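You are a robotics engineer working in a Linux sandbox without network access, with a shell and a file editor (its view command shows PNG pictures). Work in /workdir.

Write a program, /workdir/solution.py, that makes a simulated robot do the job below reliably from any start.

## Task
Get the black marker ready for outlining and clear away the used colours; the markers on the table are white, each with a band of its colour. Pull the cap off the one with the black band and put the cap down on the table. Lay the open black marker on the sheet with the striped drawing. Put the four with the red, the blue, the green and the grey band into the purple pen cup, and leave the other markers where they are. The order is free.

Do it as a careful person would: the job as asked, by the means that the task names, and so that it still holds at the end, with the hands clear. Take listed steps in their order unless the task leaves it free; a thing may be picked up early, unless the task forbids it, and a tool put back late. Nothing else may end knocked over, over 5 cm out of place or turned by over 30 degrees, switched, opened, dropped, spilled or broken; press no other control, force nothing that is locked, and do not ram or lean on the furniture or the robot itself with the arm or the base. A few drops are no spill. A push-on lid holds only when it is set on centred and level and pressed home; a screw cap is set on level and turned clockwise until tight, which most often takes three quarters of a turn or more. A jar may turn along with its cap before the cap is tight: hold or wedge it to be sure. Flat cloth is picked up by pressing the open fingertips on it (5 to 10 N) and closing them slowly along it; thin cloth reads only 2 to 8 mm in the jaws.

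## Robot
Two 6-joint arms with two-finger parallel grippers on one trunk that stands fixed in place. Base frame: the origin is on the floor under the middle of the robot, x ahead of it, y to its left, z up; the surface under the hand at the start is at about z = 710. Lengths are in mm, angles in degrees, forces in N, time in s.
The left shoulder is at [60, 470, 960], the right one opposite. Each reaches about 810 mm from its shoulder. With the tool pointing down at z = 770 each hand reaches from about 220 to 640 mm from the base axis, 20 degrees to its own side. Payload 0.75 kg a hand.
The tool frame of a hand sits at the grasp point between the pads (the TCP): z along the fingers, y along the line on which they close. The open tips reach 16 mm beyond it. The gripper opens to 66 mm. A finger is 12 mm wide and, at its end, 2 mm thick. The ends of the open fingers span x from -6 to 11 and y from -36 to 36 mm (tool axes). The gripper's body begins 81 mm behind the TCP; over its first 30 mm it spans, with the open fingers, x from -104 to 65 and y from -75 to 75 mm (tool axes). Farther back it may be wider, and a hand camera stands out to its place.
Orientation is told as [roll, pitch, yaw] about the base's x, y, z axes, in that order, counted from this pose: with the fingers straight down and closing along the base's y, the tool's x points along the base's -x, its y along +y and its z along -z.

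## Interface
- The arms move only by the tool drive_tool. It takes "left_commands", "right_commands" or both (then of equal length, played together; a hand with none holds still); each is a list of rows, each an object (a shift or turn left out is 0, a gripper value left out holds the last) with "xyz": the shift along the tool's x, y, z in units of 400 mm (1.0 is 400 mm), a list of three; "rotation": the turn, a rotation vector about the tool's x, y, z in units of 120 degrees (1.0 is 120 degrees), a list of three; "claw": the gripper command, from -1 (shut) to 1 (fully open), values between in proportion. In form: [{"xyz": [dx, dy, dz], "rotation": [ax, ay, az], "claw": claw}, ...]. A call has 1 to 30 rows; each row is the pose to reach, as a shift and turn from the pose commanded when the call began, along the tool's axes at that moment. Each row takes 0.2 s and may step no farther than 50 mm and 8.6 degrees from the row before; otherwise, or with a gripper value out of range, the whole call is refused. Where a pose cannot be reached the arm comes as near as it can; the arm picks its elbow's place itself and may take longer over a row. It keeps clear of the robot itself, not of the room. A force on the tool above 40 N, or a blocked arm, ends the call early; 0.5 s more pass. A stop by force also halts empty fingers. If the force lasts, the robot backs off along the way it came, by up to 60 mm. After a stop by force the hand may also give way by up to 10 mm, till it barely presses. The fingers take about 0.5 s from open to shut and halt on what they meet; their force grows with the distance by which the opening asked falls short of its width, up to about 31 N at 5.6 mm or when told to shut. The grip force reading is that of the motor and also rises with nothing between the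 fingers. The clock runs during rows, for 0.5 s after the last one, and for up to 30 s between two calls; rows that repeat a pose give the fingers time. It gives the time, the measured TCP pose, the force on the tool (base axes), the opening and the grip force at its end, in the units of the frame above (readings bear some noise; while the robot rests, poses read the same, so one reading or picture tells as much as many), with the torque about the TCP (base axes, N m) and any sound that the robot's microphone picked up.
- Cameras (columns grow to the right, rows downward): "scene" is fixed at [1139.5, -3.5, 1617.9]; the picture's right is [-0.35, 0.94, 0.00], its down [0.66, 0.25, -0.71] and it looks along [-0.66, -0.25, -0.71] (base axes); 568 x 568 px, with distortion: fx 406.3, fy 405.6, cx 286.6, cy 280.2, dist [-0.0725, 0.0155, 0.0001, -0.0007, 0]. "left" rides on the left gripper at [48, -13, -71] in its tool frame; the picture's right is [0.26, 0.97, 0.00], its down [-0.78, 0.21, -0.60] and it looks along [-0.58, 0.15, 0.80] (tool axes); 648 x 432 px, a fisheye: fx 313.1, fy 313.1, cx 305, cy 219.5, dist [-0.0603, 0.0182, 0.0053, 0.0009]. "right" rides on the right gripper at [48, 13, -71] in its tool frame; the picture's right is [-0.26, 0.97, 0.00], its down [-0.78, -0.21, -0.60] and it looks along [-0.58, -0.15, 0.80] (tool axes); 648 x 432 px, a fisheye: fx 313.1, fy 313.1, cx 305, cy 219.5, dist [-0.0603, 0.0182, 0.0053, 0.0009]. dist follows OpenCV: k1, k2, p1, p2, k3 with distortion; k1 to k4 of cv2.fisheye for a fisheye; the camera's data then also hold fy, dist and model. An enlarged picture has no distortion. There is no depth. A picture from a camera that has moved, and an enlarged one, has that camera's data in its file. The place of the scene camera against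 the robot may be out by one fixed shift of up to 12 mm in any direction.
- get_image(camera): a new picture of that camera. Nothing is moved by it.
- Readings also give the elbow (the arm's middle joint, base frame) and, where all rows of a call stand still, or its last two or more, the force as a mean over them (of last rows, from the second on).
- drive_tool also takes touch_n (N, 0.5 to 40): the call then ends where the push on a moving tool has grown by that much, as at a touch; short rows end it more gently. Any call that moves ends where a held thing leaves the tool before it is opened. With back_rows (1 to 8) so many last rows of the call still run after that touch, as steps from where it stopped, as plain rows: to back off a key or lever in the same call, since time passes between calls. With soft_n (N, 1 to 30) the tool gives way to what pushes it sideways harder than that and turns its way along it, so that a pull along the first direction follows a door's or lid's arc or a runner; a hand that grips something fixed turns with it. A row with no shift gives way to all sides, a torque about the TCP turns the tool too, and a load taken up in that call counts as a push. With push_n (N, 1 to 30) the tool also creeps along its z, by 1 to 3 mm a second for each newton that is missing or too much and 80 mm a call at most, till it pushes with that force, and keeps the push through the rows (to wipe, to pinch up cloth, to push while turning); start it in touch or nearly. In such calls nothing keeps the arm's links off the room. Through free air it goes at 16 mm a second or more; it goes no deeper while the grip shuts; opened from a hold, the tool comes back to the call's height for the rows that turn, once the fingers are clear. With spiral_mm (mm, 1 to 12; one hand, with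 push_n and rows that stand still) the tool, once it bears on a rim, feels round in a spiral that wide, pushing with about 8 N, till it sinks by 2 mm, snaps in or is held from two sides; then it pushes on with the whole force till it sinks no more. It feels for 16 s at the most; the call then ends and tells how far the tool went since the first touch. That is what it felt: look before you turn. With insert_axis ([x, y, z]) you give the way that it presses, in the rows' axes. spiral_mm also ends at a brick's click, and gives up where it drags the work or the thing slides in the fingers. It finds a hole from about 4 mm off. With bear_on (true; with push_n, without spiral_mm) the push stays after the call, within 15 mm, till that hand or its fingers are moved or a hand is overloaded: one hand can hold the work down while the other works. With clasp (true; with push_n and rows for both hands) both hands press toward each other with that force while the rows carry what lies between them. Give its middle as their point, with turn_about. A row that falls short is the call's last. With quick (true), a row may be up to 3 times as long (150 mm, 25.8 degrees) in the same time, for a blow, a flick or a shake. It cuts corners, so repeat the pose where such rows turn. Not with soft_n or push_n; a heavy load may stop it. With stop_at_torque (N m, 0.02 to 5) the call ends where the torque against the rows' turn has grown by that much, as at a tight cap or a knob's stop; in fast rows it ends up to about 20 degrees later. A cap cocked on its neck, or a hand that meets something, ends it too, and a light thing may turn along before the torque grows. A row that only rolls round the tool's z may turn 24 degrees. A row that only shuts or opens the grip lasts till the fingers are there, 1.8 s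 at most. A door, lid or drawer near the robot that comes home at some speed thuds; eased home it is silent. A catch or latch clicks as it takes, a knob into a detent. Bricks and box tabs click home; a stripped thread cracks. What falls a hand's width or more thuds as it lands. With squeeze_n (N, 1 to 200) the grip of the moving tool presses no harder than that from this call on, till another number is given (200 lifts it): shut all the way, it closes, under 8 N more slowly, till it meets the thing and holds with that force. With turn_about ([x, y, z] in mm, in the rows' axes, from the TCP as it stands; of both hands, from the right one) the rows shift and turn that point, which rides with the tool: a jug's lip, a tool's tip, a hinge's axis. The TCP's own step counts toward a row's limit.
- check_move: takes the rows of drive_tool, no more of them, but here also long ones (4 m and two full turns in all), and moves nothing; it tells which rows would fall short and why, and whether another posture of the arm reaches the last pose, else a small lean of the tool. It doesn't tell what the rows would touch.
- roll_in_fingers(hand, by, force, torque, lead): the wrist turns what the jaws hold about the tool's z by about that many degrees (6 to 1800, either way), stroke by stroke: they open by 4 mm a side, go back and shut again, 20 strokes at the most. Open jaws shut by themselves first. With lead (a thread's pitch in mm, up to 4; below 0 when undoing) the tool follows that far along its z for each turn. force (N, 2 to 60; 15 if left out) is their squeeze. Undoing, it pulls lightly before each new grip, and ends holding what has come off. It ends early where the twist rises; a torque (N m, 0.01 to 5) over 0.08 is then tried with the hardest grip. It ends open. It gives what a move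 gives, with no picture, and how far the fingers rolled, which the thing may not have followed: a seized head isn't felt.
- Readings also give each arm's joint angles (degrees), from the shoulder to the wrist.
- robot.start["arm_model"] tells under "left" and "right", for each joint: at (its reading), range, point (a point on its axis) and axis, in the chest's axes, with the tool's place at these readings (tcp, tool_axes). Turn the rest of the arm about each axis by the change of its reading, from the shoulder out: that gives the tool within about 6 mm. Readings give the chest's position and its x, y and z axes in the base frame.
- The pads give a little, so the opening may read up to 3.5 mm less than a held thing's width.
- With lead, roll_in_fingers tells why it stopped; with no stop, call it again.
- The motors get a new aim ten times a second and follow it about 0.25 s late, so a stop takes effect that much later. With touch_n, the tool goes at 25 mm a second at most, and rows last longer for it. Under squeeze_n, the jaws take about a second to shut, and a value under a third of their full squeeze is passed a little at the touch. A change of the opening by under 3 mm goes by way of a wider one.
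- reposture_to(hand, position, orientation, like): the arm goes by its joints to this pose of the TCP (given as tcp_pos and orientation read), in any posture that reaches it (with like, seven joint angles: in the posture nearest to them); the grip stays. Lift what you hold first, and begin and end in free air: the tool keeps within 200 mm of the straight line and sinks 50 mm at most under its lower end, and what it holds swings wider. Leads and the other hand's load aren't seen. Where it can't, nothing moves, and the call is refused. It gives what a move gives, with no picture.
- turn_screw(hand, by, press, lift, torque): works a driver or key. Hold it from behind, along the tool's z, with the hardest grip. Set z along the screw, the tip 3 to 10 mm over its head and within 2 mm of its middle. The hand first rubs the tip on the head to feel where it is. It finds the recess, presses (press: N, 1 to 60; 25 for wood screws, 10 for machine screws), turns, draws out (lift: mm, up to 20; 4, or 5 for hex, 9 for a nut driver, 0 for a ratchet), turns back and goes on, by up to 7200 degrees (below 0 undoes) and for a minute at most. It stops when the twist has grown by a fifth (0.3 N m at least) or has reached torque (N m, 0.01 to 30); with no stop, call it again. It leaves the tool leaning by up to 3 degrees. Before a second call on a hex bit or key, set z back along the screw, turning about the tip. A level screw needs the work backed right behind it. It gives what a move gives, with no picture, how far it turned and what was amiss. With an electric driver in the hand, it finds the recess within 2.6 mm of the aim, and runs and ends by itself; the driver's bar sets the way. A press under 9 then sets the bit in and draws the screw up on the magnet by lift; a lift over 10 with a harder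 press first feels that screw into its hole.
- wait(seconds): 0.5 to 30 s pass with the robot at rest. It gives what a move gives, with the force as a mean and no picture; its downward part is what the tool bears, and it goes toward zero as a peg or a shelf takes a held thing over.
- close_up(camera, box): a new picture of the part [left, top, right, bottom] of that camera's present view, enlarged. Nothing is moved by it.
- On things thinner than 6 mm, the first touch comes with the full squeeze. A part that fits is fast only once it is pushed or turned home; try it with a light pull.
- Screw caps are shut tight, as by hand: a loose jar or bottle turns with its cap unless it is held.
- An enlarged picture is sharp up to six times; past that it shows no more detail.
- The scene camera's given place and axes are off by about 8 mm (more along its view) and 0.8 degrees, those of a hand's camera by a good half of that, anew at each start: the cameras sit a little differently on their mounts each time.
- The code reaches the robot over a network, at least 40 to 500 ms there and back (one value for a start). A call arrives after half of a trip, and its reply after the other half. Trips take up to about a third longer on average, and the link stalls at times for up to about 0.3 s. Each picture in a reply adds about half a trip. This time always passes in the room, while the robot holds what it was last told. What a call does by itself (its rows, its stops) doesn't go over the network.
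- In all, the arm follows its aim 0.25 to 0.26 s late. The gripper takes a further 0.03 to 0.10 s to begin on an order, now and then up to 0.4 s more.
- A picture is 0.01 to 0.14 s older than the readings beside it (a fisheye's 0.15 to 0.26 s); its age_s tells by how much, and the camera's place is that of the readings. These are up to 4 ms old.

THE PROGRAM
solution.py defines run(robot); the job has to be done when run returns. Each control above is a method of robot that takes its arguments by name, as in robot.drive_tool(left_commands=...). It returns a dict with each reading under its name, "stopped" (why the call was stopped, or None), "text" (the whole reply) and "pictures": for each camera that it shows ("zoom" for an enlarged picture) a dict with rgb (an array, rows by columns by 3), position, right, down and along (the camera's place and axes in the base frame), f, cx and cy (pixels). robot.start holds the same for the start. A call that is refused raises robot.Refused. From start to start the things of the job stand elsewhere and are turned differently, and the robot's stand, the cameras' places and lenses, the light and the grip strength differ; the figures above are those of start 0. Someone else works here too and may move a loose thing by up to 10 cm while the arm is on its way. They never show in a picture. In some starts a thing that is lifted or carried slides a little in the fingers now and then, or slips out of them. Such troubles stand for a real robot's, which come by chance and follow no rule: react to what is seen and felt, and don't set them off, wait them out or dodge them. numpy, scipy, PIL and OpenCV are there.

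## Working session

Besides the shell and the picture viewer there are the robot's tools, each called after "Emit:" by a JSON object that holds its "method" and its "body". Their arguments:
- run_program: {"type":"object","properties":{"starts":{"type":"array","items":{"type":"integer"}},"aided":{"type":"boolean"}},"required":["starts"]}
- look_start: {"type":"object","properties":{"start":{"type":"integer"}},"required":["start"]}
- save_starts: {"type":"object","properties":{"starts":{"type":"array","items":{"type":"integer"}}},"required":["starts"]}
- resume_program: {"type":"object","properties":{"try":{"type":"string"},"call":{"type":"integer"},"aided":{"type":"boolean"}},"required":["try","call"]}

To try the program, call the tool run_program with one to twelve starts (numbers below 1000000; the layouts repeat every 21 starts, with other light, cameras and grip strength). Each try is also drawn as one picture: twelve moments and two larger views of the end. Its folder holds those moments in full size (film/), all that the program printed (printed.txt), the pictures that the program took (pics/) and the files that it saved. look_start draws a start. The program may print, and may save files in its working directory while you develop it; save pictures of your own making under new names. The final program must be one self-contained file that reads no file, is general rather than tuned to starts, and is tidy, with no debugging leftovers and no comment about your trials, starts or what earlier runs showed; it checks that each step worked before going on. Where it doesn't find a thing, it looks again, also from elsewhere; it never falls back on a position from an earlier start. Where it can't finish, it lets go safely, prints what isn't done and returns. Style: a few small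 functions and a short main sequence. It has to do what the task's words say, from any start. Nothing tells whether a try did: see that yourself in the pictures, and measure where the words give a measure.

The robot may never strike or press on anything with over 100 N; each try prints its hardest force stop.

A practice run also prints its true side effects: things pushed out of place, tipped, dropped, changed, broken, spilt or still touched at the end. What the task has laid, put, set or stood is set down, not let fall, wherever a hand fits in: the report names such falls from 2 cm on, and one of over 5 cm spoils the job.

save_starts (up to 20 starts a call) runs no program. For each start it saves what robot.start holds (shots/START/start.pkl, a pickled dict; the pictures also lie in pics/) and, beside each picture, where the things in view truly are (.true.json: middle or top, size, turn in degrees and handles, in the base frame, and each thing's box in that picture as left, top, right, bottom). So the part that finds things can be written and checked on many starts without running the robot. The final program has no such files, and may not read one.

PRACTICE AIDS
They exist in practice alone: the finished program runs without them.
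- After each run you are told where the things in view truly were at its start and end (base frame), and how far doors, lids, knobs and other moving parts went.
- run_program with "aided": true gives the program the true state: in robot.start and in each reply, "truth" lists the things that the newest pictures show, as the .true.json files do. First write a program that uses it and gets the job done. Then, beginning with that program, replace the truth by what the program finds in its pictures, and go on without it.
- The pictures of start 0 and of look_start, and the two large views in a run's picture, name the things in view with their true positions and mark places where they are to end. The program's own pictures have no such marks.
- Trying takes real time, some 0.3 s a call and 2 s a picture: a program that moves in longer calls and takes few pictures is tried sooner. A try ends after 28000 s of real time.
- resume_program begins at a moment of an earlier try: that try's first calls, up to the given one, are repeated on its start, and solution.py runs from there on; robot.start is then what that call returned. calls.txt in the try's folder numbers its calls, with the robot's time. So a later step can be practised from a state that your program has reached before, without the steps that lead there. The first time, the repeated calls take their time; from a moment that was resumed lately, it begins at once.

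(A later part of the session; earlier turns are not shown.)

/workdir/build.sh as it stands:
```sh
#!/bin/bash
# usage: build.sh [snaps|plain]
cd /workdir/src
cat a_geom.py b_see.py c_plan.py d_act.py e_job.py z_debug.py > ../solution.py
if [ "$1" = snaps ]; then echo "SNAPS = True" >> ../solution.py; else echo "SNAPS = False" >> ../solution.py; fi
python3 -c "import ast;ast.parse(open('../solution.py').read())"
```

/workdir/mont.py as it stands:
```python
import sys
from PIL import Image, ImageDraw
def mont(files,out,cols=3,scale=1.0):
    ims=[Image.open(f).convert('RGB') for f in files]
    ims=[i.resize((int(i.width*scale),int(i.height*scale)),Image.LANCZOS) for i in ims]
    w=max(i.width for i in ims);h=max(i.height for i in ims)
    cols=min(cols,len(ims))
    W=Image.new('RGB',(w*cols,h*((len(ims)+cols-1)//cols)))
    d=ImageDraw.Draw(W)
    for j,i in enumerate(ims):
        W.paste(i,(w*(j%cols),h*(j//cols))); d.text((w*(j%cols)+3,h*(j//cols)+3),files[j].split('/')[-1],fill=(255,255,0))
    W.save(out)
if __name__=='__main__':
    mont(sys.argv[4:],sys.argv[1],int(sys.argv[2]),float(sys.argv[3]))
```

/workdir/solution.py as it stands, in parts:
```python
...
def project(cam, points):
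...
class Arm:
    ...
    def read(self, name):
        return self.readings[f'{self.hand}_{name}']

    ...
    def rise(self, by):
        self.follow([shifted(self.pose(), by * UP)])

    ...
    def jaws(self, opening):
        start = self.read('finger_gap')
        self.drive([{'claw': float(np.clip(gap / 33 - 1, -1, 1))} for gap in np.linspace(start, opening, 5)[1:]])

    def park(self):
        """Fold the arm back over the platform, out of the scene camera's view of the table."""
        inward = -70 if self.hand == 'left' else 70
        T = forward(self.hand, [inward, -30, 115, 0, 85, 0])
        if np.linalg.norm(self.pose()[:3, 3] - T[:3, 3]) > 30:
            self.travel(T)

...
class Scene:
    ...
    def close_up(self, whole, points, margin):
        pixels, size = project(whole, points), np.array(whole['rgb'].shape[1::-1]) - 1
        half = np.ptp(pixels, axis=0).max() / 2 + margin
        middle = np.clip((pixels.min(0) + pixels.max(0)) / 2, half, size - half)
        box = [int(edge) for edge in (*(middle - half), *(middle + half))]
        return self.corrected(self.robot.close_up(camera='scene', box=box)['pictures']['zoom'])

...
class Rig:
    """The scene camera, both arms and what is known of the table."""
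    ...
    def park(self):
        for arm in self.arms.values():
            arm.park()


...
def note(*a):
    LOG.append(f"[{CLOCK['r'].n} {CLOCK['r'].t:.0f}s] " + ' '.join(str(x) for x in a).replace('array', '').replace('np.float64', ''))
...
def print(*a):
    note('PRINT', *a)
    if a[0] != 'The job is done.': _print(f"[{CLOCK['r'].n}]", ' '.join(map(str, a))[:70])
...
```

Emit:
{"method": "run_program", "body": {"starts": [31,45,58,0,2,19], "aided": true}}

```text
start 31: the program ran to its end; ended at 1274 s after 787 calls; force stops 0; side effects: drawing was pushed out of place; picture: runs/016_start31/film.png
truly, at the start (base frame, mm): black marker middle [517.0, -187.0, 716.0], turned -88.0 degrees; white table top [440.0, -305.0, 710.0], turned -90.0 degrees; striped drawing middle [352.0, -277.0, 711.0], its own corners [[240.0, -134.0, 710.0], [255.0, -429.0, 719.0], [463.0, -417.0, 726.0], [438.0, -131.0, 730.0]], 100% lying open; red marker middle [296.0, -11.0, 716.0], turned -177.0 degrees; pen cup middle [430.0, 98.0, 759.0], turned 120.0 degrees; grey marker middle [518.0, 16.0, 716.0], turned 79.0 degrees; cornflower blue marker middle [540.0, -80.0, 716.0], turned -26.0 degrees; emerald green marker middle [308.0, 234.0, 716.0], turned -44.0 degrees; red marker cap middle [348.0, 5.0, 716.0], turned -154.0 degrees; mauve marker cap middle [413.0, -105.0, 716.0], turned 87.0 degrees; peach marker middle [425.0, -39.0, 716.0], turned 101.0 degrees; mauve marker middle [400.0, -51.0, 716.0], turned 86.0 degrees; rose pink marker cap middle [453.0, -111.0, 716.0], turned 101.0 degrees; peach marker cap middle [436.0, -92.0, 716.0], turned 103.0 degrees; emerald green marker cap middle [306.0, 288.0, 716.0], turned -22.0 degrees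; rose pink marker middle [442.0, -57.0, 716.0], turned 103.0 degrees
truly, at the end (base frame, mm): black marker middle [308.0, -300.0, 716.0], turned 29.0 degrees; white table top [440.0, -305.0, 710.0], turned -90.0 degrees; striped drawing middle [301.0, -315.0, 711.0], its own corners [[143.0, -226.0, 711.0], [271.0, -492.0, 719.0], [457.0, -401.0, 726.0], [324.0, -147.0, 731.0]], 100% lying open; red marker middle [296.0, -11.0, 716.0], turned -177.0 degrees; pen cup middle [430.0, 98.0, 759.0], turned 120.0 degrees; grey marker middle [518.0, 16.0, 716.0], turned 79.0 degrees; cornflower blue marker middle [540.0, -80.0, 716.0], turned -26.0 degrees; emerald green marker middle [308.0, 234.0, 716.0], turned -44.0 degrees; emerald green marker cap middle [306.0, 288.0, 716.0], turned -22.0 degrees; black marker cap middle [370.0, 202.0, 716.0], turned -120.0 degrees
truly, parts that move: table drawer slides from 0 (shut) to 300 (open) mm: 0 at the start, 0 to 0 on the way, 0 at the end
[383] round 0 True [0. 0.]
[465] round 1 True [-4. -4.]
[626] round 2 True [-28.  -8.]
[703] round 3 True [-36. -16.]
[787] round 4 True [-44. -28.]

start 45: the program ran to its end; ended at 1012 s after 653 calls; force stops 0; side effects: drawing was pushed out of place; picture: runs/016_start45/film.png
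truly, at the start (base frame, mm): black marker middle [517.0, -137.0, 716.0], turned -88.0 degrees; white table top [440.0, -255.0, 710.0], turned -90.0 degrees; striped drawing middle [352.0, -227.0, 711.0], its own corners [[240.0, -84.0, 710.0], [255.0, -379.0, 719.0], [463.0, -367.0, 726.0], [438.0, -81.0, 730.0]], 100% lying open; red marker middle [296.0, 39.0, 716.0], turned -177.0 degrees; pen cup middle [411.0, 197.0, 759.0], turned 140.0 degrees; grey marker middle [518.0, 66.0, 716.0], turned 79.0 degrees; cornflower blue marker middle [540.0, -30.0, 716.0], turned -26.0 degrees; emerald green marker middle [308.0, 284.0, 716.0], turned -44.0 degrees; mauve marker cap middle [413.0, -55.0, 716.0], turned 87.0 degrees; peach marker cap middle [436.0, -42.0, 716.0], turned 103.0 degrees; rose pink marker cap middle [453.0, -61.0, 716.0], turned 101.0 degrees; mauve marker middle [400.0, -1.0, 716.0], turned 86.0 degrees; rose pink marker middle [442.0, -7.0, 716.0], turned 103.0 degrees; peach marker middle [425.0, 11.0, 716.0], turned 101.0 degrees; red marker cap middle [348.0, 55.0, 716.0], turned -154.0 degrees; cornflower blue marker cap middle [488.0, -12.0, 716.0], turned -16.0 degrees
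truly, at the end (base frame, mm): black marker middle [318.0, -203.0, 715.0], turned -178.0 degrees; white table top [440.0, -255.0, 710.0], turned -90.0 degrees; striped drawing middle [293.0, -233.0, 710.0], its own corners [[156.0, -113.0, 706.0], [226.0, -400.0, 719.0], [428.0, -350.0, 726.0], [350.0, -74.0, 730.0]], 100% lying open; red marker middle [296.0, 39.0, 716.0], turned -177.0 degrees; pen cup middle [411.0, 197.0, 759.0], turned 140.0 degrees; grey marker middle [518.0, 66.0, 716.0], turned 79.0 degrees; cornflower blue marker middle [540.0, -30.0, 716.0], turned -26.0 degrees; emerald green marker middle [308.0, 284.0, 716.0], turned -44.0 degrees; black marker cap middle [268.0, 243.0, 716.0], turned -80.0 degrees; emerald green marker cap middle [306.0, 338.0, 716.0], turned -22.0 degrees
truly, parts that move: table drawer slides from 0 (shut) to 300 (open) mm: 0 at the start, 0 to 0 on the way, 0 at the end
[507] round 0 True [0. 0.]
[560] the marker slipped out of the right hand
[653] round 1 True [-76.   0.]

start 58: the program ran to its end; ended at 1058 s after 643 calls; force stops 0; side effects: none; picture: runs/016_start58/film.png
truly, at the start (base frame, mm): black marker middle [517.0, -187.0, 716.0], turned -88.0 degrees; white table top [440.0, -305.0, 710.0], turned -90.0 degrees; striped drawing middle [352.0, -277.0, 711.0], its own corners [[240.0, -134.0, 710.0], [255.0, -429.0, 719.0], [463.0, -417.0, 726.0], [438.0, -131.0, 730.0]], 100% lying open; red marker middle [296.0, -11.0, 716.0], turned -177.0 degrees; pen cup middle [278.0, 83.0, 759.0], turned -21.0 degrees; grey marker middle [518.0, 16.0, 716.0], turned 79.0 degrees; cornflower blue marker middle [540.0, -80.0, 716.0], turned -26.0 degrees; emerald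 green marker middle [308.0, 234.0, 716.0], turned -44.0 degrees; mauve marker cap middle [413.0, -105.0, 716.0], turned 87.0 degrees; mauve marker middle [400.0, -51.0, 716.0], turned 86.0 degrees; red marker cap middle [348.0, 5.0, 716.0], turned -154.0 degrees; peach marker cap middle [436.0, -92.0, 716.0], turned 103.0 degrees; rose pink marker cap middle [453.0, -111.0, 716.0], turned 101.0 degrees; peach marker middle [425.0, -39.0, 716.0], turned 101.0 degrees; rose pink marker middle [442.0, -57.0, 716.0], turned 103.0 degrees; cornflower blue marker cap middle [488.0, -62.0, 716.0], turned -16.0 degrees
truly, at the end (base frame, mm): black marker middle [328.0, -280.0, 715.0], turned -179.0 degrees; white table top [440.0, -305.0, 710.0], turned -90.0 degrees; striped drawing middle [317.0, -302.0, 711.0], its own corners [[198.0, -165.0, 710.0], [228.0, -459.0, 719.0], [434.0, -437.0, 726.0], [396.0, -153.0, 730.0]], 100% lying open; red marker middle [296.0, -11.0, 716.0], turned -177.0 degrees; pen cup middle [278.0, 83.0, 759.0], turned -21.0 degrees; grey marker middle [518.0, 16.0, 716.0], turned 79.0 degrees; cornflower blue marker middle [540.0, -80.0, 716.0], turned -26.0 degrees; emerald green marker middle [308.0, 234.0, 716.0], turned -44.0 degrees; emerald green marker cap middle [306.0, 288.0, 716.0], turned -22.0 degrees
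truly, parts that move: table drawer slides from 0 (shut) to 300 (open) mm: 0 at the start, 0 to 0 on the way, 0 at the end
[375] round 0 True [0. 0.]
[464] round 1 True [-12.  -8.]
[550] round 2 True [-40. -12.]
[643] round 3 True [-44. -24.]

start 0: the program ran to its end; ended at 1028 s after 747 calls; force stops 0; side effects: none; picture: runs/016_start0/film.png
truly, at the start (base frame, mm): black marker middle [517.0, -237.0, 716.0], turned -88.0 degrees; white table top [440.0, -355.0, 710.0], turned -90.0 degrees; striped drawing middle [352.0, -327.0, 711.0], its own corners [[240.0, -184.0, 710.0], [255.0, -479.0, 719.0], [463.0, -467.0, 726.0], [438.0, -181.0, 730.0]], 100% lying open; red marker middle [296.0, -61.0, 716.0], turned -177.0 degrees; pen cup middle [418.0, 108.0, 759.0], turned -1.0 degrees; grey marker middle [518.0, -34.0, 716.0], turned 79.0 degrees; cornflower blue marker middle [540.0, -130.0, 716.0], turned -26.0 degrees; emerald green marker middle [308.0, 184.0, 716.0], turned -44.0 degrees; red marker cap middle [348.0, -45.0, 716.0], turned -154.0 degrees; emerald green marker cap middle [306.0, 238.0, 716.0], turned -22.0 degrees; mauve marker cap middle [413.0, -155.0, 716.0], turned 87.0 degrees; peach marker cap middle [436.0, -142.0, 716.0], turned 103.0 degrees; rose pink marker cap middle [453.0, -161.0, 716.0], turned 101.0 degrees; peach marker middle [425.0, -89.0, 716.0], turned 101.0 degrees; mauve marker middle [400.0, -101.0, 716.0], turned 86.0 degrees; rose pink marker middle [442.0, -107.0, 716.0], turned 103.0 degrees
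truly, at the end (base frame, mm): black marker middle [358.0, -324.0, 716.0], turned -15.0 degrees; white table top [440.0, -355.0, 710.0], turned -90.0 degrees; striped drawing middle [346.0, -336.0, 711.0], its own corners [[273.0, -170.0, 710.0], [215.0, -460.0, 719.0], [419.0, -500.0, 726.0], [465.0, -217.0, 730.0]], 100% lying open; red marker middle [296.0, -61.0, 716.0], turned -177.0 degrees; pen cup middle [427.0, 57.0, 759.0], turned -3.0 degrees; grey marker middle [518.0, -34.0, 716.0], turned 79.0 degrees; cornflower blue marker middle [540.0, -130.0, 716.0], turned -26.0 degrees; emerald green marker middle [308.0, 184.0, 716.0], turned -44.0 degrees; emerald green marker cap middle [306.0, 238.0, 716.0], turned -22.0 degrees; black marker cap middle [351.0, 189.0, 716.0], turned -101.0 degrees
truly, parts that move: table drawer slides from 0 (shut) to 300 (open) mm: 0 at the start, 0 to 0 on the way, 0 at the end
[223] the cup was moved
[328] the marker slipped out of the right hand
[419] round 0 True [0. 0.]
[497] round 1 True [ 0. -8.]
[580] round 2 True [ 0. -4.]
[659] round 3 True [-4. -4.]
[747] round 4 True [-8. -8.]

start 2: the program ran to its end; ended at 907 s after 722 calls; force stops 0; side effects: drawing was pushed out of place; picture: runs/016_start2/film.png
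truly, at the start (base frame, mm): black marker middle [567.0, -237.0, 716.0], turned -88.0 degrees; white table top [490.0, -355.0, 710.0], turned -90.0 degrees; striped drawing middle [402.0, -327.0, 711.0], its own corners [[290.0, -184.0, 710.0], [305.0, -479.0, 719.0], [513.0, -467.0, 726.0], [488.0, -181.0, 730.0]], 100% lying open; red marker middle [346.0, -61.0, 716.0], turned -177.0 degrees; pen cup middle [343.0, 47.0, 759.0], turned -77.0 degrees; grey marker middle [568.0, -34.0, 716.0], turned 79.0 degrees; cornflower blue marker middle [590.0, -130.0, 716.0], turned -26.0 degrees; emerald green marker middle [358.0, 184.0, 716.0], turned -44.0 degrees; emerald green marker cap middle [356.0, 238.0, 716.0], turned -22.0 degrees; red marker cap middle [398.0, -45.0, 716.0], turned -154.0 degrees; mauve marker middle [450.0, -101.0, 716.0], turned 86.0 degrees; peach marker middle [475.0, -89.0, 716.0], turned 101.0 degrees; rose pink marker middle [492.0, -107.0, 716.0], turned 103.0 degrees; mauve marker cap middle [463.0, -155.0, 716.0], turned 87.0 degrees; rose pink marker cap middle [503.0, -161.0, 716.0], turned 101.0 degrees; peach marker cap middle [486.0, -142.0, 716.0], turned 103.0 degrees
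truly, at the end (base frame, mm): black marker middle [350.0, -343.0, 716.0], turned 14.0 degrees; white table top [490.0, -355.0, 710.0], turned -90.0 degrees; striped drawing middle [302.0, -351.0, 708.0], its own corners [[187.0, -217.0, 676.0], [216.0, -511.0, 706.0], [423.0, -483.0, 726.0], [377.0, -200.0, 730.0]], 100% lying open; red marker middle [346.0, -61.0, 716.0], turned -177.0 degrees; pen cup middle [343.0, 47.0, 759.0], turned -77.0 degrees; grey marker middle [568.0, -34.0, 716.0], turned 79.0 degrees; cornflower blue marker middle [590.0, -130.0, 716.0], turned -26.0 degrees; emerald green marker middle [358.0, 184.0, 716.0], turned -44.0 degrees; emerald green marker cap middle [356.0, 238.0, 716.0], turned -22.0 degrees
truly, parts that move: table drawer slides from 0 (shut) to 300 (open) mm: 0 at the start, 0 to 0 on the way, 0 at the end
[379] round 0 True [0. 0.]
[468] round 1 True [-4. -8.]
[639] round 2 True [-40. -20.]
[722] round 3 True [-80. -20.]

start 19: the program ran to its end; ended at 2210 s after 1289 calls; force stops 0; side effects: drawing on the floor; drawing was pushed out of place; picture: runs/016_start19/film.png
truly, at the start (base frame, mm): black marker middle [517.0, -187.0, 716.0], turned -88.0 degrees; white table top [440.0, -305.0, 710.0], turned -90.0 degrees; striped drawing middle [352.0, -276.0, 711.0], its own corners [[240.0, -133.0, 710.0], [255.0, -429.0, 719.0], [463.0, -417.0, 726.0], [438.0, -131.0, 730.0]], 100% lying open; red marker middle [296.0, -11.0, 716.0], turned -177.0 degrees; pen cup middle [305.0, 87.0, 759.0], turned 1.0 degrees; grey marker middle [518.0, 16.0, 716.0], turned 79.0 degrees; cornflower blue marker middle [540.0, -80.0, 716.0], turned -26.0 degrees; emerald green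 marker middle [308.0, 234.0, 716.0], turned -44.0 degrees; red marker cap middle [348.0, 5.0, 716.0], turned -154.0 degrees; emerald green marker cap middle [306.0, 288.0, 716.0], turned -22.0 degrees; mauve marker cap middle [413.0, -104.0, 716.0], turned 87.0 degrees; mauve marker middle [400.0, -51.0, 716.0], turned 86.0 degrees; peach marker middle [425.0, -39.0, 716.0], turned 101.0 degrees; peach marker cap middle [436.0, -92.0, 716.0], turned 103.0 degrees; rose pink marker cap middle [453.0, -111.0, 716.0], turned 101.0 degrees; rose pink marker middle [442.0, -57.0, 716.0], turned 103.0 degrees
truly, at the end (base frame, mm): black marker middle [223.0, -291.0, 716.0], turned 162.0 degrees; white table top [440.0, -305.0, 710.0], turned -90.0 degrees; striped drawing middle [-7.0, -438.0, 4.0], its own corners [[-123.0, -306.0, 0.0], [-91.0, -590.0, 40.0], [110.0, -574.0, 16.0], [73.0, -290.0, 20.0]], 100% lying open; red marker middle [296.0, -11.0, 716.0], turned -177.0 degrees; pen cup middle [305.0, 87.0, 759.0], turned 1.0 degrees; grey marker middle [518.0, 16.0, 716.0], turned 79.0 degrees; cornflower blue marker middle [540.0, -80.0, 716.0], turned -26.0 degrees; emerald green marker middle [308.0, 234.0, 716.0], turned -44.0 degrees; emerald green marker cap middle [306.0, 288.0, 716.0], turned -22.0 degrees
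truly, parts that move: table drawer slides from 0 (shut) to 300 (open) mm: 0 at the start, 0 to 0 on the way, 0 at the end
[436] round 0 True [0. 0.]
[516] round 1 True [24. 16.]
[606] round 2 True [24. 12.]
[684] round 3 True [-24.  12.]
[1289] the sheet is nowhere to be seen
CRASH e "solution.py", line 1210, in _run
    print('round', k, ok, rig.world.sheet[:2, 3] - first[:2, 3])
                          ~~~~~~~~~~~~~~~^^^^^^^
TypeError: 'NoneType' object is not subscriptable
```

```bash
cd /workdir && for s in 2 19 45; do echo == $s; grep -E "ease|lower|grip|world|PRINT|inland|sight|unsettled" runs/016_start$s/notes.txt | sed 's/world \[(.*)\] /world /' | awk -F'[][ ]' '$2>330 && $2<790' | cut -c1-190; done
```

```text
== 2
[343 501s] ease [ 0.1  0.1  0.1  0.2  0.1  0.2  0.3 -0.1  0.   0.2  0.4  0.7  0.9  1.1  1.7] [10.4, 9.9, -9.7]
[344 503s] grip 11.4 33.4 [-3.9 -3.7  6. ]
[345 503s] inland [0. 0. 0.] 107.48517990501847
[362 518s] lower [20.8 18.4 18.1 17.6 17.4] [ 6.8  5.7  7.3 10.7] [ 3.3  0.3 17.3] [6.2, 3.6, 5.4]
[379 532s] world [ 392. -322.] [351.5  49.  710. ]
[379 532s] PRINT round 0 True [0. 0.]
[390 532s] world [ 392. -322.] [351.3  49.  710. ]
[397 562s] sight black Grasp(hand='right', place=-4.0, tilt=22, roll=0, opening=36, cost=0.0) [('black', ([2.1, 1. , 0. ]), (0.0))]
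[413 577s] lower [18.8 16.9 15.9 15.3 15.2] [ 5.6  5.7  9.1 11.5] [ 1.3 -0.  15.7] [-5.3, -3.8, 5.2]
[432 592s] ease [-0.2 -0.  -0.   0.  -0.2 -0.2  0.2  0.2  0.2  0.2  0.3  0.3  0.5  0.7  0.8  0.9  1.1  1.3  1.8] [13.8, 5.5, -10.7]
[433 594s] grip 11.4 32.7 [-6.6 -3.4  6.2]
[434 594s] inland [0. 0. 0.] 174.49958349642134
[452 609s] lower [22.4 20.4 17.7 16.  15.7] [ 8.2  7.5  7.7 13.2] [ 1.5  0.4 15.6] [-0.3, -0.7, 4.8]
[468 622s] world [ 388. -330.] [351.5  49.  710. ]
[468 622s] PRINT round 1 True [-4. -8.]
[479 622s] world [ 388. -330.] [351.6  49.  710. ]
[486 654s] sight black Grasp(hand='right', place=-4.0, tilt=22, roll=0, opening=36, cost=0.0) [('black', ([2. , 1.3, 0. ]), (-6.486066376218309))]
[504 670s] lower [19.2 17.  15.8 15.3 14.9] [ 6.3  5.7  9.8 17.3] [ 0.9  0.9 15. ] [-5.6, -4.4, 6.6]
[516 679s] ease [0.1 0.1 0.1 0.3 0.3 0.3 0.4 0.4 1.  1.2 1.3 1.5] [1.5, 2.1, -5.9]
[517 681s] grip 11.6 31.6 [-2.8 -4.1  4.9]
[518 682s] inland [50.  0.  0.] 51.88724839658761
[537 697s] lower [20.7 18.7 16.9 16.8 16.9] [ 6.3  8.4  9.1 11.7] [ 2.5  0.9 16.8] [2.4, 2.6, 6.2]
[554 712s] world [ 360. -346.] [351.6  49.  710. ]
[562 738s] unsettled [-2.2 -1.1 -5.2] 5.0 [ 41.8  41.5  73.   -9.7  73.4 132.7] [40.9, 42.5, 0.0, 73.1, -8.4, 74.9, 132.2]
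[564 740s] sight black Grasp(hand='right', place=-4.0, tilt=22, roll=0, opening=36, cost=0.0) [('black', ([1.1, 0.9, 0. ]), (-3.4978236607848494))]
[585 759s] lower [21.  17.3 16.1 15.6 15.4] [ 6.6  5.3  8.8 11.5] [ 0.6 -0.1 15.5] [-12.3, -8.6, 8.0]
[601 771s] ease [0.2 0.2 0.2 0.2 0.3 0.3 0.3 0.4 0.4 0.5 0.6 1.  1.1 1.3 1.5 1.8] [6.6, 4.3, -6.8]
[602 773s] grip 11.3 33.1 [-2.9 -3.8  5.6]
[603 774s] inland [0. 0. 0.] 199.6055518338163
[622 800s] lower [22.7 19.8 16.8 16.4 16. ] [ 6.4  6.7  8.8 14.8] [ 0.4  0.6 16.1] [-6.4, -0.7, 6.7]
[639 815s] world [ 352. -342.] [351.4  49.  710. ]
[639 815s] PRINT round 2 True [-40. -20.]
[650 815s] world [ 352. -342.] [351.7  48.9 710. ]
[656 848s] sight black Grasp(hand='right', place=-4.0, tilt=22, roll=0, opening=36, cost=0.0) [('black', ([3.7, 0.5, 0. ]), (2.998629409502035))]
[673 864s] lower [21.1 19.4 16.3 14.7 14.4] [ 7.   6.   9.7 18. ] [ 0.9  0.8 14.5] [-6.6, 0.4, 6.3]
[685 873s] ease [0.1 0.1 0.3 0.3 0.3 0.3 0.3 0.4 0.4 0.8 1.3 2.5] [4.6, 0.3, -10.4]
[686 875s] grip 11.4 33.1 [-4.4  0.4  5.8]
[687 876s] inland [0. 0. 0.] 104.48625750597932
[705 889s] lower [23.6 20.5 18.  17.4 17.2] [ 6.6  6.4  9.2 14.8] [ 1.3  1.1 17.2] [-1.1, 1.6, 3.2]
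[722 904s] world [ 312. -342.] [351.3  49.  710. ]
[722 904s] PRINT round 3 True [-80. -20.]
== 19
[346 516s] lower [21.3 18.6 16.8 17.1 16.9] [ 5.9  6.7  9.5 15.4] [ 1.7  0.7 16.9] [-7.8, -4.9, 6.7]
[363 530s] world [ 280. -294.] [306.9  87.2 710. ]
[370 554s] sight black Grasp(hand='right', place=-4.0, tilt=22, roll=0, opening=36, cost=0.0) [('black', ([1. , 1.1, 0. ]), (-3.9967515392535193))]
[387 570s] lower [19.2 17.2 15.4 14.5 14.3] [ 6.   6.5 10.1 12.9] [ 0.5  0.7 14.5] [-4.4, -3.2, 6.1]
[399 580s] ease [0.4 0.4 0.4 0.5 0.4 0.5 0.7 0.8 1.  1.4 1.5 1.6] [4.5, 1.2, -7.0]
[400 582s] grip 11.7 19.1 [-4.  -1.6  4.6]
[401 582s] inland [0. 0. 0.] 193.1856344346338
[419 599s] lower [22.3 19.5 16.9 16.1 15.9] [ 6.3  7.   9.3 15.5] [ 2.   1.3 16. ] [-0.1, -0.8, 3.4]
[436 612s] world [ 244. -298.] [307.   87.2 710. ]
[436 612s] PRINT round 0 True [0. 0.]
[447 612s] world [ 244. -298.] [307.   87.2 710. ]
[454 645s] sight black Grasp(hand='right', place=-4.0, tilt=22, roll=0, opening=36, cost=0.0) [('black', ([1.1, 0.7, 0. ]), (0.499993653827924))]
[472 662s] lower [20.3 18.4 15.3 14.6 14.4] [ 6.3  6.3 10.3 16.1] [ 0.4  0.6 14.5] [1.3, 3.2, 7.1]
[483 671s] ease [-0.   0.1  0.1  0.2  0.4  0.7  0.9  0.8  1.   1.5  1.6] [6.3, 7.8, -10.7]
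[484 673s] grip 11.7 21.1 [-3.3 -3.4  4.7]
[485 674s] inland [0. 0. 0.] 123.72079955268885
[500 696s] lower [25.  22.3 18.7 17.1 16.2] [ 6.5  7.6  6.1 11.4] [-0.7 -0.2 16.3] [-6.3, -1.7, 1.2]
[516 709s] world [ 268. -282.] [307.1  87.2 710. ]
[516 709s] PRINT round 1 True [24. 16.]
[527 709s] world [ 268. -282.] [307.3  87.1 710. ]
[534 744s] sight black Grasp(hand='right', place=-4.0, tilt=22, roll=0, opening=36, cost=0.0) [('black', ([0.8, 0.2, 0. ]), (0.49999365382791566))]
[544 755s] unsettled [-2.2 -1.5 -2.2] 2.0 [  25.3   30.5  118.2   30.1   43.9 -135.9] [23.6, 31.1, 0.0, 118.3, 33.9, 43.5, -137.1]
[554 763s] lower [20.5 19.7 17.5 14.9 14.8] [ 5.6  5.8  5.9 12.1] [ 0.4  0.4 15. ] [0.1, 0.8, 2.9]
[566 773s] ease [0.  0.2 0.2 0.3 0.2 0.4 0.4 0.4 0.7 0.8 0.9 1.5] [9.1, 2.0, -12.2]
[567 774s] grip 11.7 20.2 [-6.2 -3.2  5.4]
[568 775s] inland [0. 0. 0.] 139.70781320690932
[580 795s] unsettled [-0.2 -0.6 -2.4] 2.0 [ 55.1  30.9 117.4 -16.   51.2 157.2] [53.3, 31.7, 0.0, 117.3, -12.3, 50.6, 156.2]
[590 803s] lower [22.1 20.7 17.9 16.2 15.9] [ 7.   6.2  6.9 12.9] [ 0.1  0.9 16.1] [-0.5, 0.6, 1.7]
[606 816s] world [ 268. -286.] [306.9  87.2 710. ]
[606 816s] PRINT round 2 True [24. 12.]
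[617 816s] world [ 268. -286.] [306.9  87.3 710. ]
[624 848s] sight black Grasp(hand='right', place=-4.0, tilt=22, roll=0, opening=36, cost=0.0) [('black', ([1.4, 1. , 0. ]), (-2.4992068009800152))]
[641 864s] lower [22.3 20.2 17.6 14.9 14.4] [ 6.7  6.3  7.3 12.5] [ 1.  -0.1 14.5] [-1.6, -2.5, 3.2]
[651 872s] ease [0.1 0.2 0.3 0.5 0.5 0.8 1.  1.1 1.4 2.2] [4.2, 7.9, -10.8]
[652 874s] grip 11.3 20.5 [-1.6 -3.7  5.4]
[653 875s] inland [0. 0. 0.] 98.4427949621961
[668 887s] lower [25.3 22.6 20.1 18.  16.7] [ 7.3  6.6  7.2 13.6] [ 0.3  0.7 16.9] [-3.0, -5.6, 2.5]
[684 899s] world [ 220. -286.] [307.3  87.1 710. ]
[684 899s] PRINT round 3 True [-24.  12.]
[695 899s] world [ 220. -286.] [307.   87.2 710. ]
[702 934s] sight black Grasp(hand='right', place=-4.0, tilt=22, roll=0, opening=36, cost=0.0) [('black', ([1.9, 0.8, 0. ]), (0.4999936538279188))]
[719 951s] lower [23.4 21.1 19.5 16.  15. ] [ 5.3  6.   4.9 11. ] [-0.2 -1.  15. ] [1.8, 1.8, -1.7]
[728 958s] ease [0.1 0.4 0.6 0.7 0.9 0.8 0.8 1.  2.1] [6.5, 7.7, -11.8]
[729 961s] grip 11.4 20.5 [-3.5 -5.1  6.2]
[730 962s] inland [0. 0. 0.] 135.29366255452942
[747 986s] lower [26.7 24.  21.9 19.1 17.4] [ 7.9  7.3  8.1 12.2] [-1.5 -1.1 17.5] [-4.3, -0.9, -3.9]
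== 45
[336 573s] sight black Grasp(hand='right', place=-76.0, tilt=32, roll=0, opening=36, cost=0.6666666666666666) [('black', ([1.1, 1.2, 0. ]), (-1.499828658573247))]
[348 588s] unsettled [-0.7  2.6  0.1] 2.0 [ 60.4  54.9  69.1  35.1  35.2 -64. ] [60.3, 55.4, 0.0, 69.0, 36.3, 37.0, -65.5]
[359 599s] lower [14.9 15.1 13.4 13.4 13.5] [ 5.7  6.9  8.2 10.1] [ 0.8  1.4 13.4] [-5.5, -8.1, 5.7]
[360 602s] grip 11.5 32.5 [ 2.  -0.3  1.6]
[376 626s] lower [24.1 21.7 18.6 16.6 15.7] [ 6.9  7.6  6.9 16.7] [ 0.2  0.5 15.8] [-2.7, -0.2, 0.7]
[381 632s] lower [16.  15.3 15.3] [ 6.1 14.1] [ 1.3  0.4 15.4] [0.1, 1.1, -2.2]
[382 634s] grip 11.4 30.4 [1.5 0.8 3.5]
[392 656s] inland [50.  0.  0.] 46.40107033219755
[402 673s] unsettled [-1.9 -0.9 -4.6] 3.0 [  32.1   28.9  121.5   68.8   28.8 -119.6] [31.9, 29.8, 0.0, 121.7, 69.5, 30.7, -120.9]
[414 685s] lower [20.7 16.4 14.9 14.8 14.7] [ 6.2  9.6  9.1 14.3] [ 1.3  1.7 14.7] [1.4, 1.7, 3.9]
[431 700s] world [ 380. -218.] [423.4 196.7 710. ]
[440 732s] sight black Grasp(hand='right', place=-20.0, tilt=22, roll=0, opening=36, cost=0.0) [('black', ([0.8, 1.3, 0. ]), (-2.9986294095020303))]
[456 752s] lower [21.5 19.9 16.6 14.3 14.3] [ 4.8  5.8  6.8 10.1] [-0.2  0.6 14.5] [-8.9, -9.7, 3.5]
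[470 766s] ease [-0.  -0.  -0.1  0.3  0.4  0.6  0.7  0.7  0.8  0.9  1.2  1.2  1.3  1.6] [2.9, 3.4, -4.9]
[471 768s] grip 11.6 33.3 [-2.8 -3.8  3.7]
[472 769s] inland [0. 0. 0.] 115.51614886785137
[490 789s] lower [22.9 22.  19.7 16.4 16.3] [ 4.7  5.4  8.5 10.5] [-0.3  0.1 16.3] [-4.2, -4.1, 5.1]
[507 805s] world [ 380. -226.] [423.4 196.8 710. ]
[507 805s] PRINT round 0 True [0. 0.]
[518 805s] world [ 380. -226.] [423.4 196.8 710. ]
[526 848s] sight black Grasp(hand='right', place=-4.0, tilt=22, roll=0, opening=36, cost=0.0) [('black', ([0.1, 0.2, 0. ]), (-0.9999492312032995))]
[544 869s] lower [20.7 18.  17.4 14.5 14.5] [ 4.7  6.   6.7 10.2] [ 1.3  0.8 14.5] [-2.5, -2.3, 4.0]
[558 883s] ease [0.3 0.3 0.3 0.3 0.3 0.4 0.4 0.4 0.6 0.7 0.7 1.2 1.4 1.7] [8.8, 7.7, -8.3]
[559 885s] grip 11.5 33.2 [-4.7 -3.6  4.7]
[560 886s] PRINT the marker slipped out of the right hand
[577 902s] world [ 376. -226.] [423.4 196.8 710. ]
[585 933s] sight black Grasp(hand='right', place=-4.0, tilt=22, roll=0, opening=36, cost=0.0) [('black', ([-0.6,  0.1,  0. ]), (0.9999492312032998))]
[600 951s] lower [20.3 18.6 15.4 14.5 14.4] [ 6.   5.7  9.5 13.5] [ 1.1 -0.2 14.3] [-4.3, -2.5, 5.9]
[614 965s] ease [0.  0.  0.1 0.1 0.2 0.2 0.3 0.6 0.6 0.8 1.  1.2 1.3 1.7] [5.6, 5.8, -8.1]
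[615 967s] grip 11.5 32.8 [-1.9 -3.8  4.4]
[616 968s] inland [0. 0. 0.] 166.3922243535702
[636 989s] lower [21.  18.7 16.6 15.5 15.4] [ 6.8  5.6  7.8 10.8] [ 1.6  0.6 15.4] [-4.1, -5.8, 5.1]
[653 1005s] world [ 304. -226.] [423.4 196.8 710. ]
[653 1005s] PRINT round 1 True [-76.   0.]
```

```bash
cd /workdir && grep -E "ease|lower|grip|world|PRINT|inland|sight|unsettled|pull|shift" runs/016_start19/notes.txt | sed 's/world \[(.*)\] /world /' | awk -F'[][ ]' '$2<365' | cut -c1-170 | tail -22; for s in 19 2 45; do echo $s; ls runs/016_start$s/pics | grep scene.png | tr '\n' ' '; echo; grep -n get_image runs/016_start$s/calls.txt | cut -d: -f1 | tr '\n' ' '; echo; done
```

```text
[144 255s] inland [0. 0. 0.] 185.44178057345107
[164 277s] lower [18.4 16.7 16.6 16.6 16.6] [ 8.2  7.9  9.  11.2] [ 1.6  1.3 16.6] [-0.6, -0.4, 4.2]
[181 290s] world [ 356. -270.] [306.9  87.2 710. ]
[188 313s] sight black Grasp(hand='left', place=21.0, tilt=32, roll=0, opening=36, cost=0.6666666666666666) [('black', ([ 0.2, -3. ,  0. ]), (-7.951386703658792e-15))]
[198 338s] unsettled [-0.6 -1.6 -5.5] 5.0 [ 47.8  50.4  55.5  16.   53.6 -38.9] [46.1, 51.2, 0.0, 55.4, 19.8, 53.4, -39.8]
[200 339s] sight black Grasp(hand='right', place=-76.0, tilt=32, roll=0, opening=36, cost=(3.2800191783426738)) [('black', ([-1.,  3.,  0.]), (-0.9999492312033015))]
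[217 356s] lower [21.2 20.6 16.6 16.6 16.6] [ 5.4  6.6  7.3 11.8] [ 1.3  0.6 16.6] [0.6, -1.1, 4.3]
[218 358s] grip 11.8 20.7 [1.6 0.4 4.6]
[238 384s] lower [17.6 14.8 12.6 12.6 12.3] [ 7.   8.   8.9 12.8] [ 1.7 -0.5 12.4] [1.6, -0.2, 6.6]
[239 385s] grip 12.0 19.8 [ 1.3 -0.5  0.7]
[241 390s] pull [ 6.9 45.7  0.1] [12.1, -10.1, -0.9] 11.9 11.7
[249 406s] inland [0. 0. 0.] 188.14542107629262
[268 429s] lower [23.  20.3 18.1 16.1 15.3] [ 7.7  7.5  6.3 13.5] [ 1.2  0.6 15.4] [-2.8, 0.1, 2.2]
[286 444s] world [ 360. -274.] [306.9  87.2 710. ]
[294 469s] sight black Grasp(hand='right', place=-4.0, tilt=22, roll=0, opening=36, cost=0.0) [('black', ([0.3, 0.1, 0. ]), (0.49999365382792377))]
[311 485s] lower [21.  18.8 17.8 16.5 15.4] [3.4 4.7 5.  9.5] [-0.6 -1.  15.9] [-4.7, -7.0, 3.8]
[325 497s] ease [-0.   0.1  0.1  0.6  0.6  0.7  0.8  0.8  1.1  1.2  1.3  1.5  1.5  1.7] [5.5, 7.4, -7.3]
[326 498s] grip 11.6 20.1 [-4.3 -5.1  6.2]
[327 499s] inland [0. 0. 0.] 111.8745645710531
[346 516s] lower [21.3 18.6 16.8 17.1 16.9] [ 5.9  6.7  9.5 15.4] [ 1.7  0.7 16.9] [-7.8, -4.9, 6.7]
[363 530s] world [ 280. -294.] [306.9  87.2 710. ]
    print('round', k, ok, rig.world.sheet[:2, 3] - first[:2, 3])
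19
000_scene.png 009_scene.png 117_scene.png 126_scene.png 135_scene.png 149_scene.png 174_scene.png 196_scene.png 205_scene.png 232_scene.png 253_scene.png 286_scene.png 307_scene.png 316_scene.png 332_scene.png 364_scene.png 386_scene.png 395_scene.png 407_scene.png 439_scene.png 459_scene.png 468_scene.png 470_scene.png 479_scene.png 492_scene.png 525_scene.png 540_scene.png 549_scene.png 551_scene.png 560_scene.png 572_scene.png 609_scene.png 631_scene.png 640_scene.png 642_scene.png 651_scene.png 664_scene.png 693_scene.png 709_scene.png 718_scene.png 720_scene.png 729_scene.png 742_scene.png 772_scene.png 789_scene.png 798_scene.png 800_scene.png 
7 96 105 114 122 126 150 171 180 188 200 205 225 256 276 285 294 300 331 353 362 370 374 406 426 435 437 446 454 459 491 506 515 517 526 534 538 574 596 605 607 616 624 629 658 674 683 685 694 702 707 737 754 763 765 772 778 784 794 800 807 817 824 831 841 848 853 862 868 874 882 889 895 905 911 918 931 937 944 953 960 966 976 983 990 999 1006 1012 1023 1030 1036 1046 1052 1059 1068 1074 1080 1090 1096 1103 1114 1121 1127 1137 1144 1150 1161 1168 1175 1186 1192 1199 1207 1214 1221 1229 1234 1241 1250 1257 1263 1272 1278 1285 
2
000_scene.png 009_scene.png 126_scene.png 135_scene.png 144_scene.png 158_scene.png 183_scene.png 207_scene.png 216_scene.png 241_scene.png 267_scene.png 304_scene.png 324_scene.png 333_scene.png 348_scene.png 385_scene.png 405_scene.png 414_scene.png 416_scene.png 425_scene.png 437_scene.png 475_scene.png 495_scene.png 504_scene.png 506_scene.png 515_scene.png 527_scene.png 559_scene.png 581_scene.png 590_scene.png 606_scene.png 648_scene.png 667_scene.png 676_scene.png 678_scene.png 687_scene.png 698_scene.png 729_scene.png 750_scene.png 759_scene.png 
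7 102 111 120 128 132 156 179 188 196 206 211 236 271 290 299 308 313 349 369 378 380 389 397 401 438 458 467 469 478 486 490 522 544 553 564 569 610 629 638 640 649 656 660 691 712 721 
45
000_scene.png 009_scene.png 120_scene.png 129_scene.png 138_scene.png 153_scene.png 176_scene.png 203_scene.png 212_scene.png 226_scene.png 249_scene.png 273_scene.png 282_scene.png 296_scene.png 320_scene.png 343_scene.png 352_scene.png 375_scene.png 400_scene.png 433_scene.png 457_scene.png 466_scene.png 480_scene.png 512_scene.png 533_scene.png 542_scene.png 544_scene.png 553_scene.png 566_scene.png 604_scene.png 613_scene.png 626_scene.png 657_scene.png 680_scene.png 689_scene.png 
7 98 107 116 124 129 151 176 185 193 198 220 243 252 260 265 288 310 319 326 336 341 365 397 421 430 440 444 476 497 506 508 517 526 530 567 576 585 589 620 643 652 
```

```bash
cd /workdir && python3 - <<'E'
import cv2,glob,numpy as np
rows=[]
for s,ns in ((19,(316,332,364,386)),(45,(613,626,657,680)),(2,(687,698,729,750))):
    ims=[]
    for n in ns:
        im=cv2.imread(f'/workdir/runs/016_start{s}/pics/{n}_scene.png')[170:350,170:350]; im=cv2.resize(im,None,fx=2.3,fy=2.3,interpolation=cv2.INTER_CUBIC)
        cv2.putText(im,f'{s}:{n}',(5,20),0,.6,(0,255,255),2); ims.append(im)
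    rows.append(np.hstack(ims))
cv2.imwrite('/tmp/o.png',np.vstack(rows))
E
```

```text
(no output)
```

View /tmp/o.png

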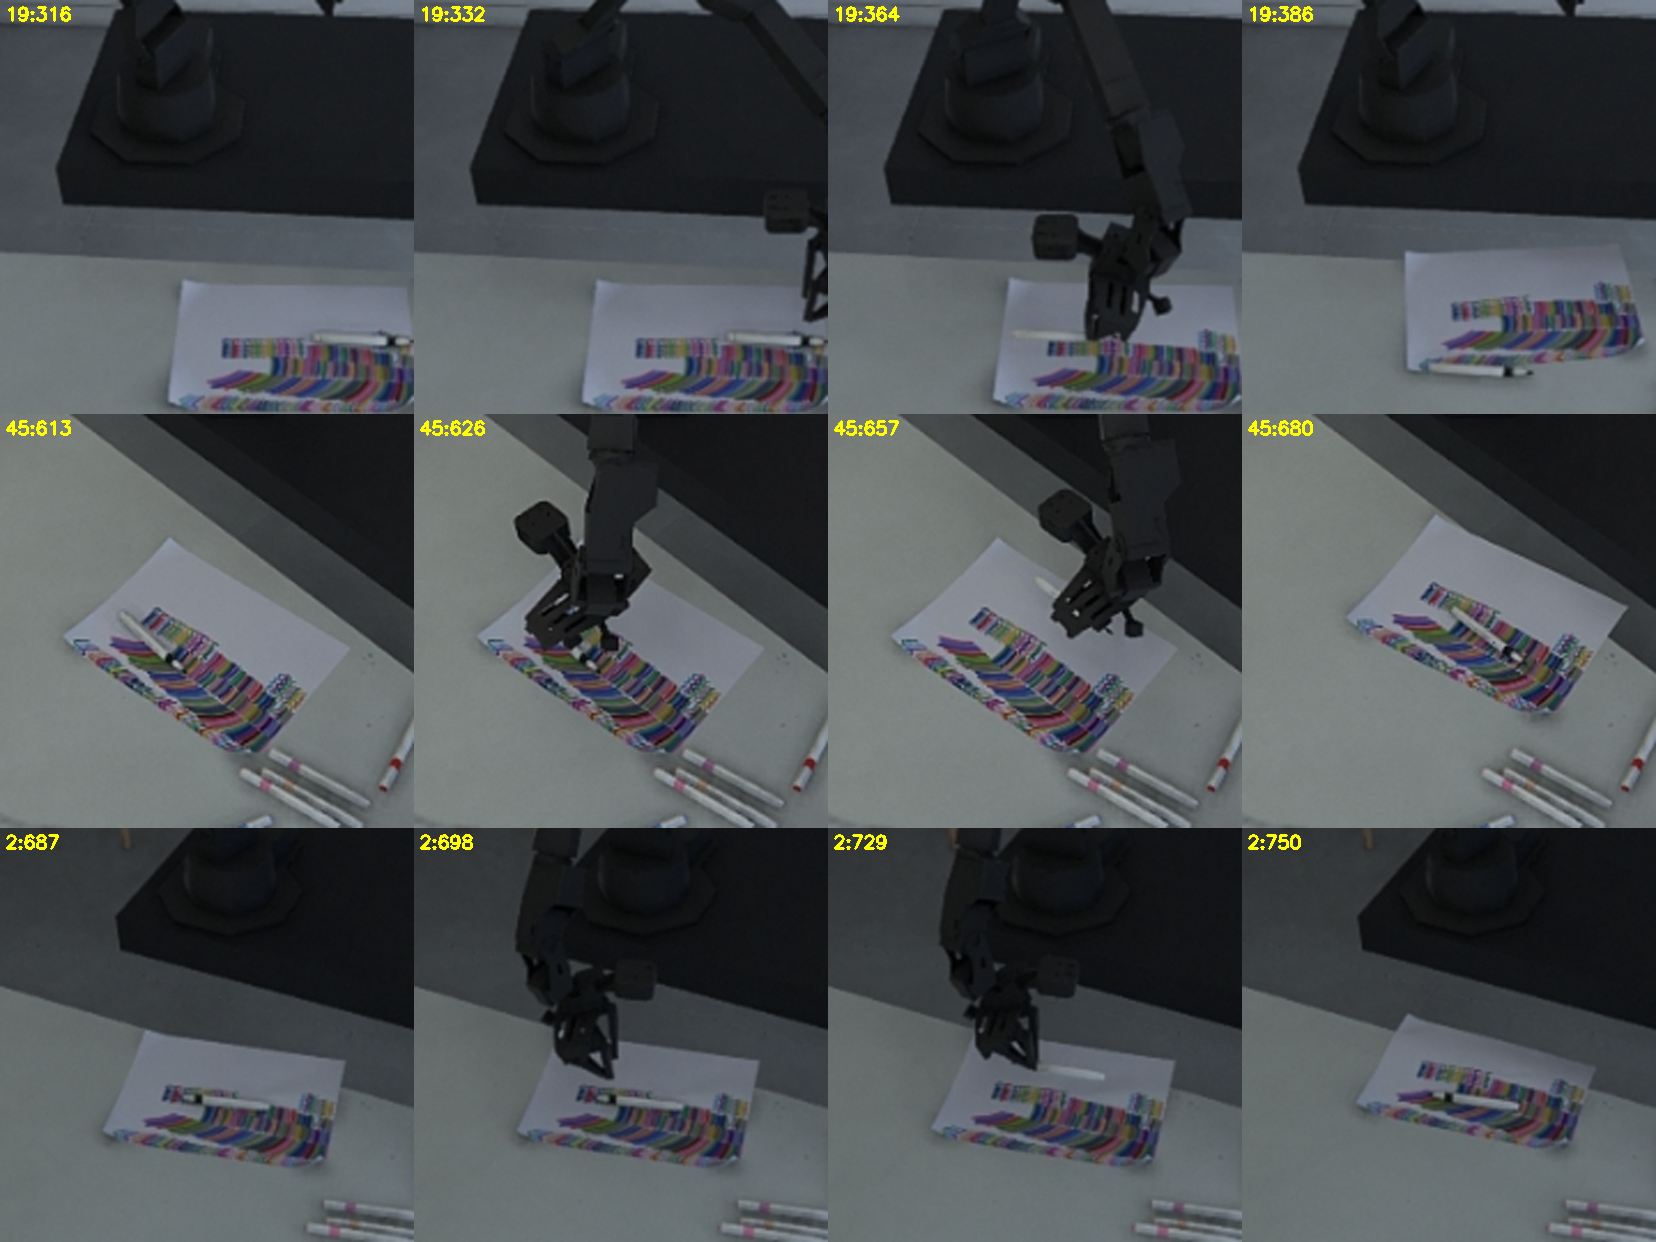

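```bash
cd /workdir && for r in runs/012_* runs/013_* runs/014_*; do echo -n "$r: "; grep world $r/notes.txt | sed 's/world \[.*)\] \[/world [/; s/world \[\] \[/world [/' | sed 's/.*world //' | python3 -c "
import sys,numpy as np,re
a=np.array([[float(x) for x in re.findall(r'-?[\d.]+',l)][:2] for l in sys.stdin]); print(a[-1]-a[0])"; done
./build.sh; cat >> solution.py <<'E'
def _run(robot):
    rig = Rig(robot); arm = rig.arms['right']
    def look(tag):
        r = robot.get_image(camera='scene'); s = r['pictures']['scene']
        u, v = project(s, [340, -230, 730]).astype(int)
        z = robot.close_up(camera='scene', box=[int(u - 80), int(v - 80), int(u + 80), int(v + 80)])['pictures']['zoom']
        cv2.imwrite(f'step_{tag}.jpg', z['rgb'][..., ::-1])
        t = r.get('truth'); t = t['things'] if isinstance(t, dict) else t
        note(tag, arm.read('tcp_pos'), [(x['name'], x.get('centre')) for x in t if x['name'] in ('striped drawing', 'black marker')])
    look('0'); arm.jaws(28); look('1'); arm.rise(45); look('2'); robot.wait(seconds=3); look('3'); arm.rise(60); look('4'); arm.park(); look('5')
E
```

```text
runs/012_start0: [4. 0.]
runs/012_start19: [ 8. -4.]
runs/012_start2: [0. 0.]
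runs/012_start4: [4. 4.]
runs/013_start26: [0. 0.]
runs/013_start28: [4. 0.]
runs/013_start30: [ 4. -4.]
runs/013_start33: [0. 4.]
runs/013_start34: [ 4. -4.]
runs/013_start37: [8. 0.]
runs/014_start29: [4. 4.]
runs/014_start32: [ 0. -4.]
runs/014_start35: [4. 0.]
runs/014_start36: [ 4. -4.]
runs/014_start38: [8. 0.]
runs/014_start39: [4. 0.]
runs/014_start41: [8. 0.]
runs/014_start47: [-4.  4.]
```

Emit:
{"method": "resume_program", "body": {"try": "016_start45", "call": 636, "aided": true}}

```text
start 45: the program ran to its end; ended at 1014 s after 19 calls; force stops 0; side effects: drawing was pushed out of place; picture: runs/017_start45/film.png
truly, at the start (base frame, mm): black marker middle [517.0, -137.0, 716.0], turned -88.0 degrees; white table top [440.0, -255.0, 710.0], turned -90.0 degrees; striped drawing middle [352.0, -227.0, 711.0], its own corners [[240.0, -84.0, 710.0], [255.0, -379.0, 719.0], [463.0, -367.0, 726.0], [438.0, -81.0, 730.0]], 100% lying open; red marker middle [296.0, 39.0, 716.0], turned -177.0 degrees; pen cup middle [411.0, 197.0, 759.0], turned 140.0 degrees; grey marker middle [518.0, 66.0, 716.0], turned 79.0 degrees; cornflower blue marker middle [540.0, -30.0, 716.0], turned -26.0 degrees; emerald green marker middle [308.0, 284.0, 716.0], turned -44.0 degrees; mauve marker cap middle [413.0, -55.0, 716.0], turned 87.0 degrees; peach marker cap middle [436.0, -42.0, 716.0], turned 103.0 degrees; rose pink marker cap middle [453.0, -61.0, 716.0], turned 101.0 degrees; mauve marker middle [400.0, -1.0, 716.0], turned 86.0 degrees; rose pink marker middle [442.0, -7.0, 716.0], turned 103.0 degrees; peach marker middle [425.0, 11.0, 716.0], turned 101.0 degrees; red marker cap middle [348.0, 55.0, 716.0], turned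 -154.0 degrees; cornflower blue marker cap middle [488.0, -12.0, 716.0], turned -16.0 degrees
truly, at the end (base frame, mm): black marker middle [318.0, -203.0, 715.0], turned -179.0 degrees; white table top [440.0, -255.0, 710.0], turned -90.0 degrees; striped drawing middle [281.0, -232.0, 710.0], its own corners [[144.0, -114.0, 700.0], [216.0, -401.0, 719.0], [417.0, -348.0, 726.0], [337.0, -73.0, 730.0]], 100% lying open; red marker middle [296.0, 39.0, 716.0], turned -177.0 degrees; pen cup middle [411.0, 197.0, 759.0], turned 140.0 degrees; grey marker middle [518.0, 66.0, 716.0], turned 79.0 degrees; cornflower blue marker middle [540.0, -30.0, 716.0], turned -26.0 degrees; emerald green marker middle [308.0, 284.0, 716.0], turned -44.0 degrees; black marker cap middle [268.0, 243.0, 716.0], turned -80.0 degrees; emerald green marker cap middle [306.0, 338.0, 716.0], turned -22.0 degrees
truly, parts that move: table drawer slides from 0 (shut) to 300 (open) mm: 0 at the start, 0 to 0 on the way, 0 at the end
```

```bash
cd /workdir; cat runs/017_start45/notes.txt; python3 mont.py /tmp/o.png 3 0.8 runs/017_start45/step_*.jpg
```

```text
[2 0s] 0 [322.4, -178.1, 732.4] [('black marker', [318.0, -203.0, 715.0]), ('striped drawing', [342.0, -234.0, 711.0])]
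[5 992s] 1 [322.1, -178.2, 732.6] [('black marker', [318.0, -203.0, 715.0]), ('striped drawing', [281.0, -232.0, 710.0])]
[8 995s] 2 [319.3, -181.7, 764.3] [('black marker', [318.0, -203.0, 715.0]), ('striped drawing', [281.0, -232.0, 710.0])]
[11 999s] 3 [319.3, -181.7, 764.3] [('black marker', [318.0, -203.0, 715.0]), ('striped drawing', [281.0, -232.0, 710.0])]
[14 1001s] 4 [316.3, -185.3, 822.1] [('black marker', [318.0, -203.0, 715.0]), ('striped drawing', [281.0, -232.0, 710.0])]
[19 1013s] 5 [139.7, -249.8, 1080.4] [('black marker', [318.0, -203.0, 715.0]), ('striped drawing', [281.0, -232.0, 710.0])]
```

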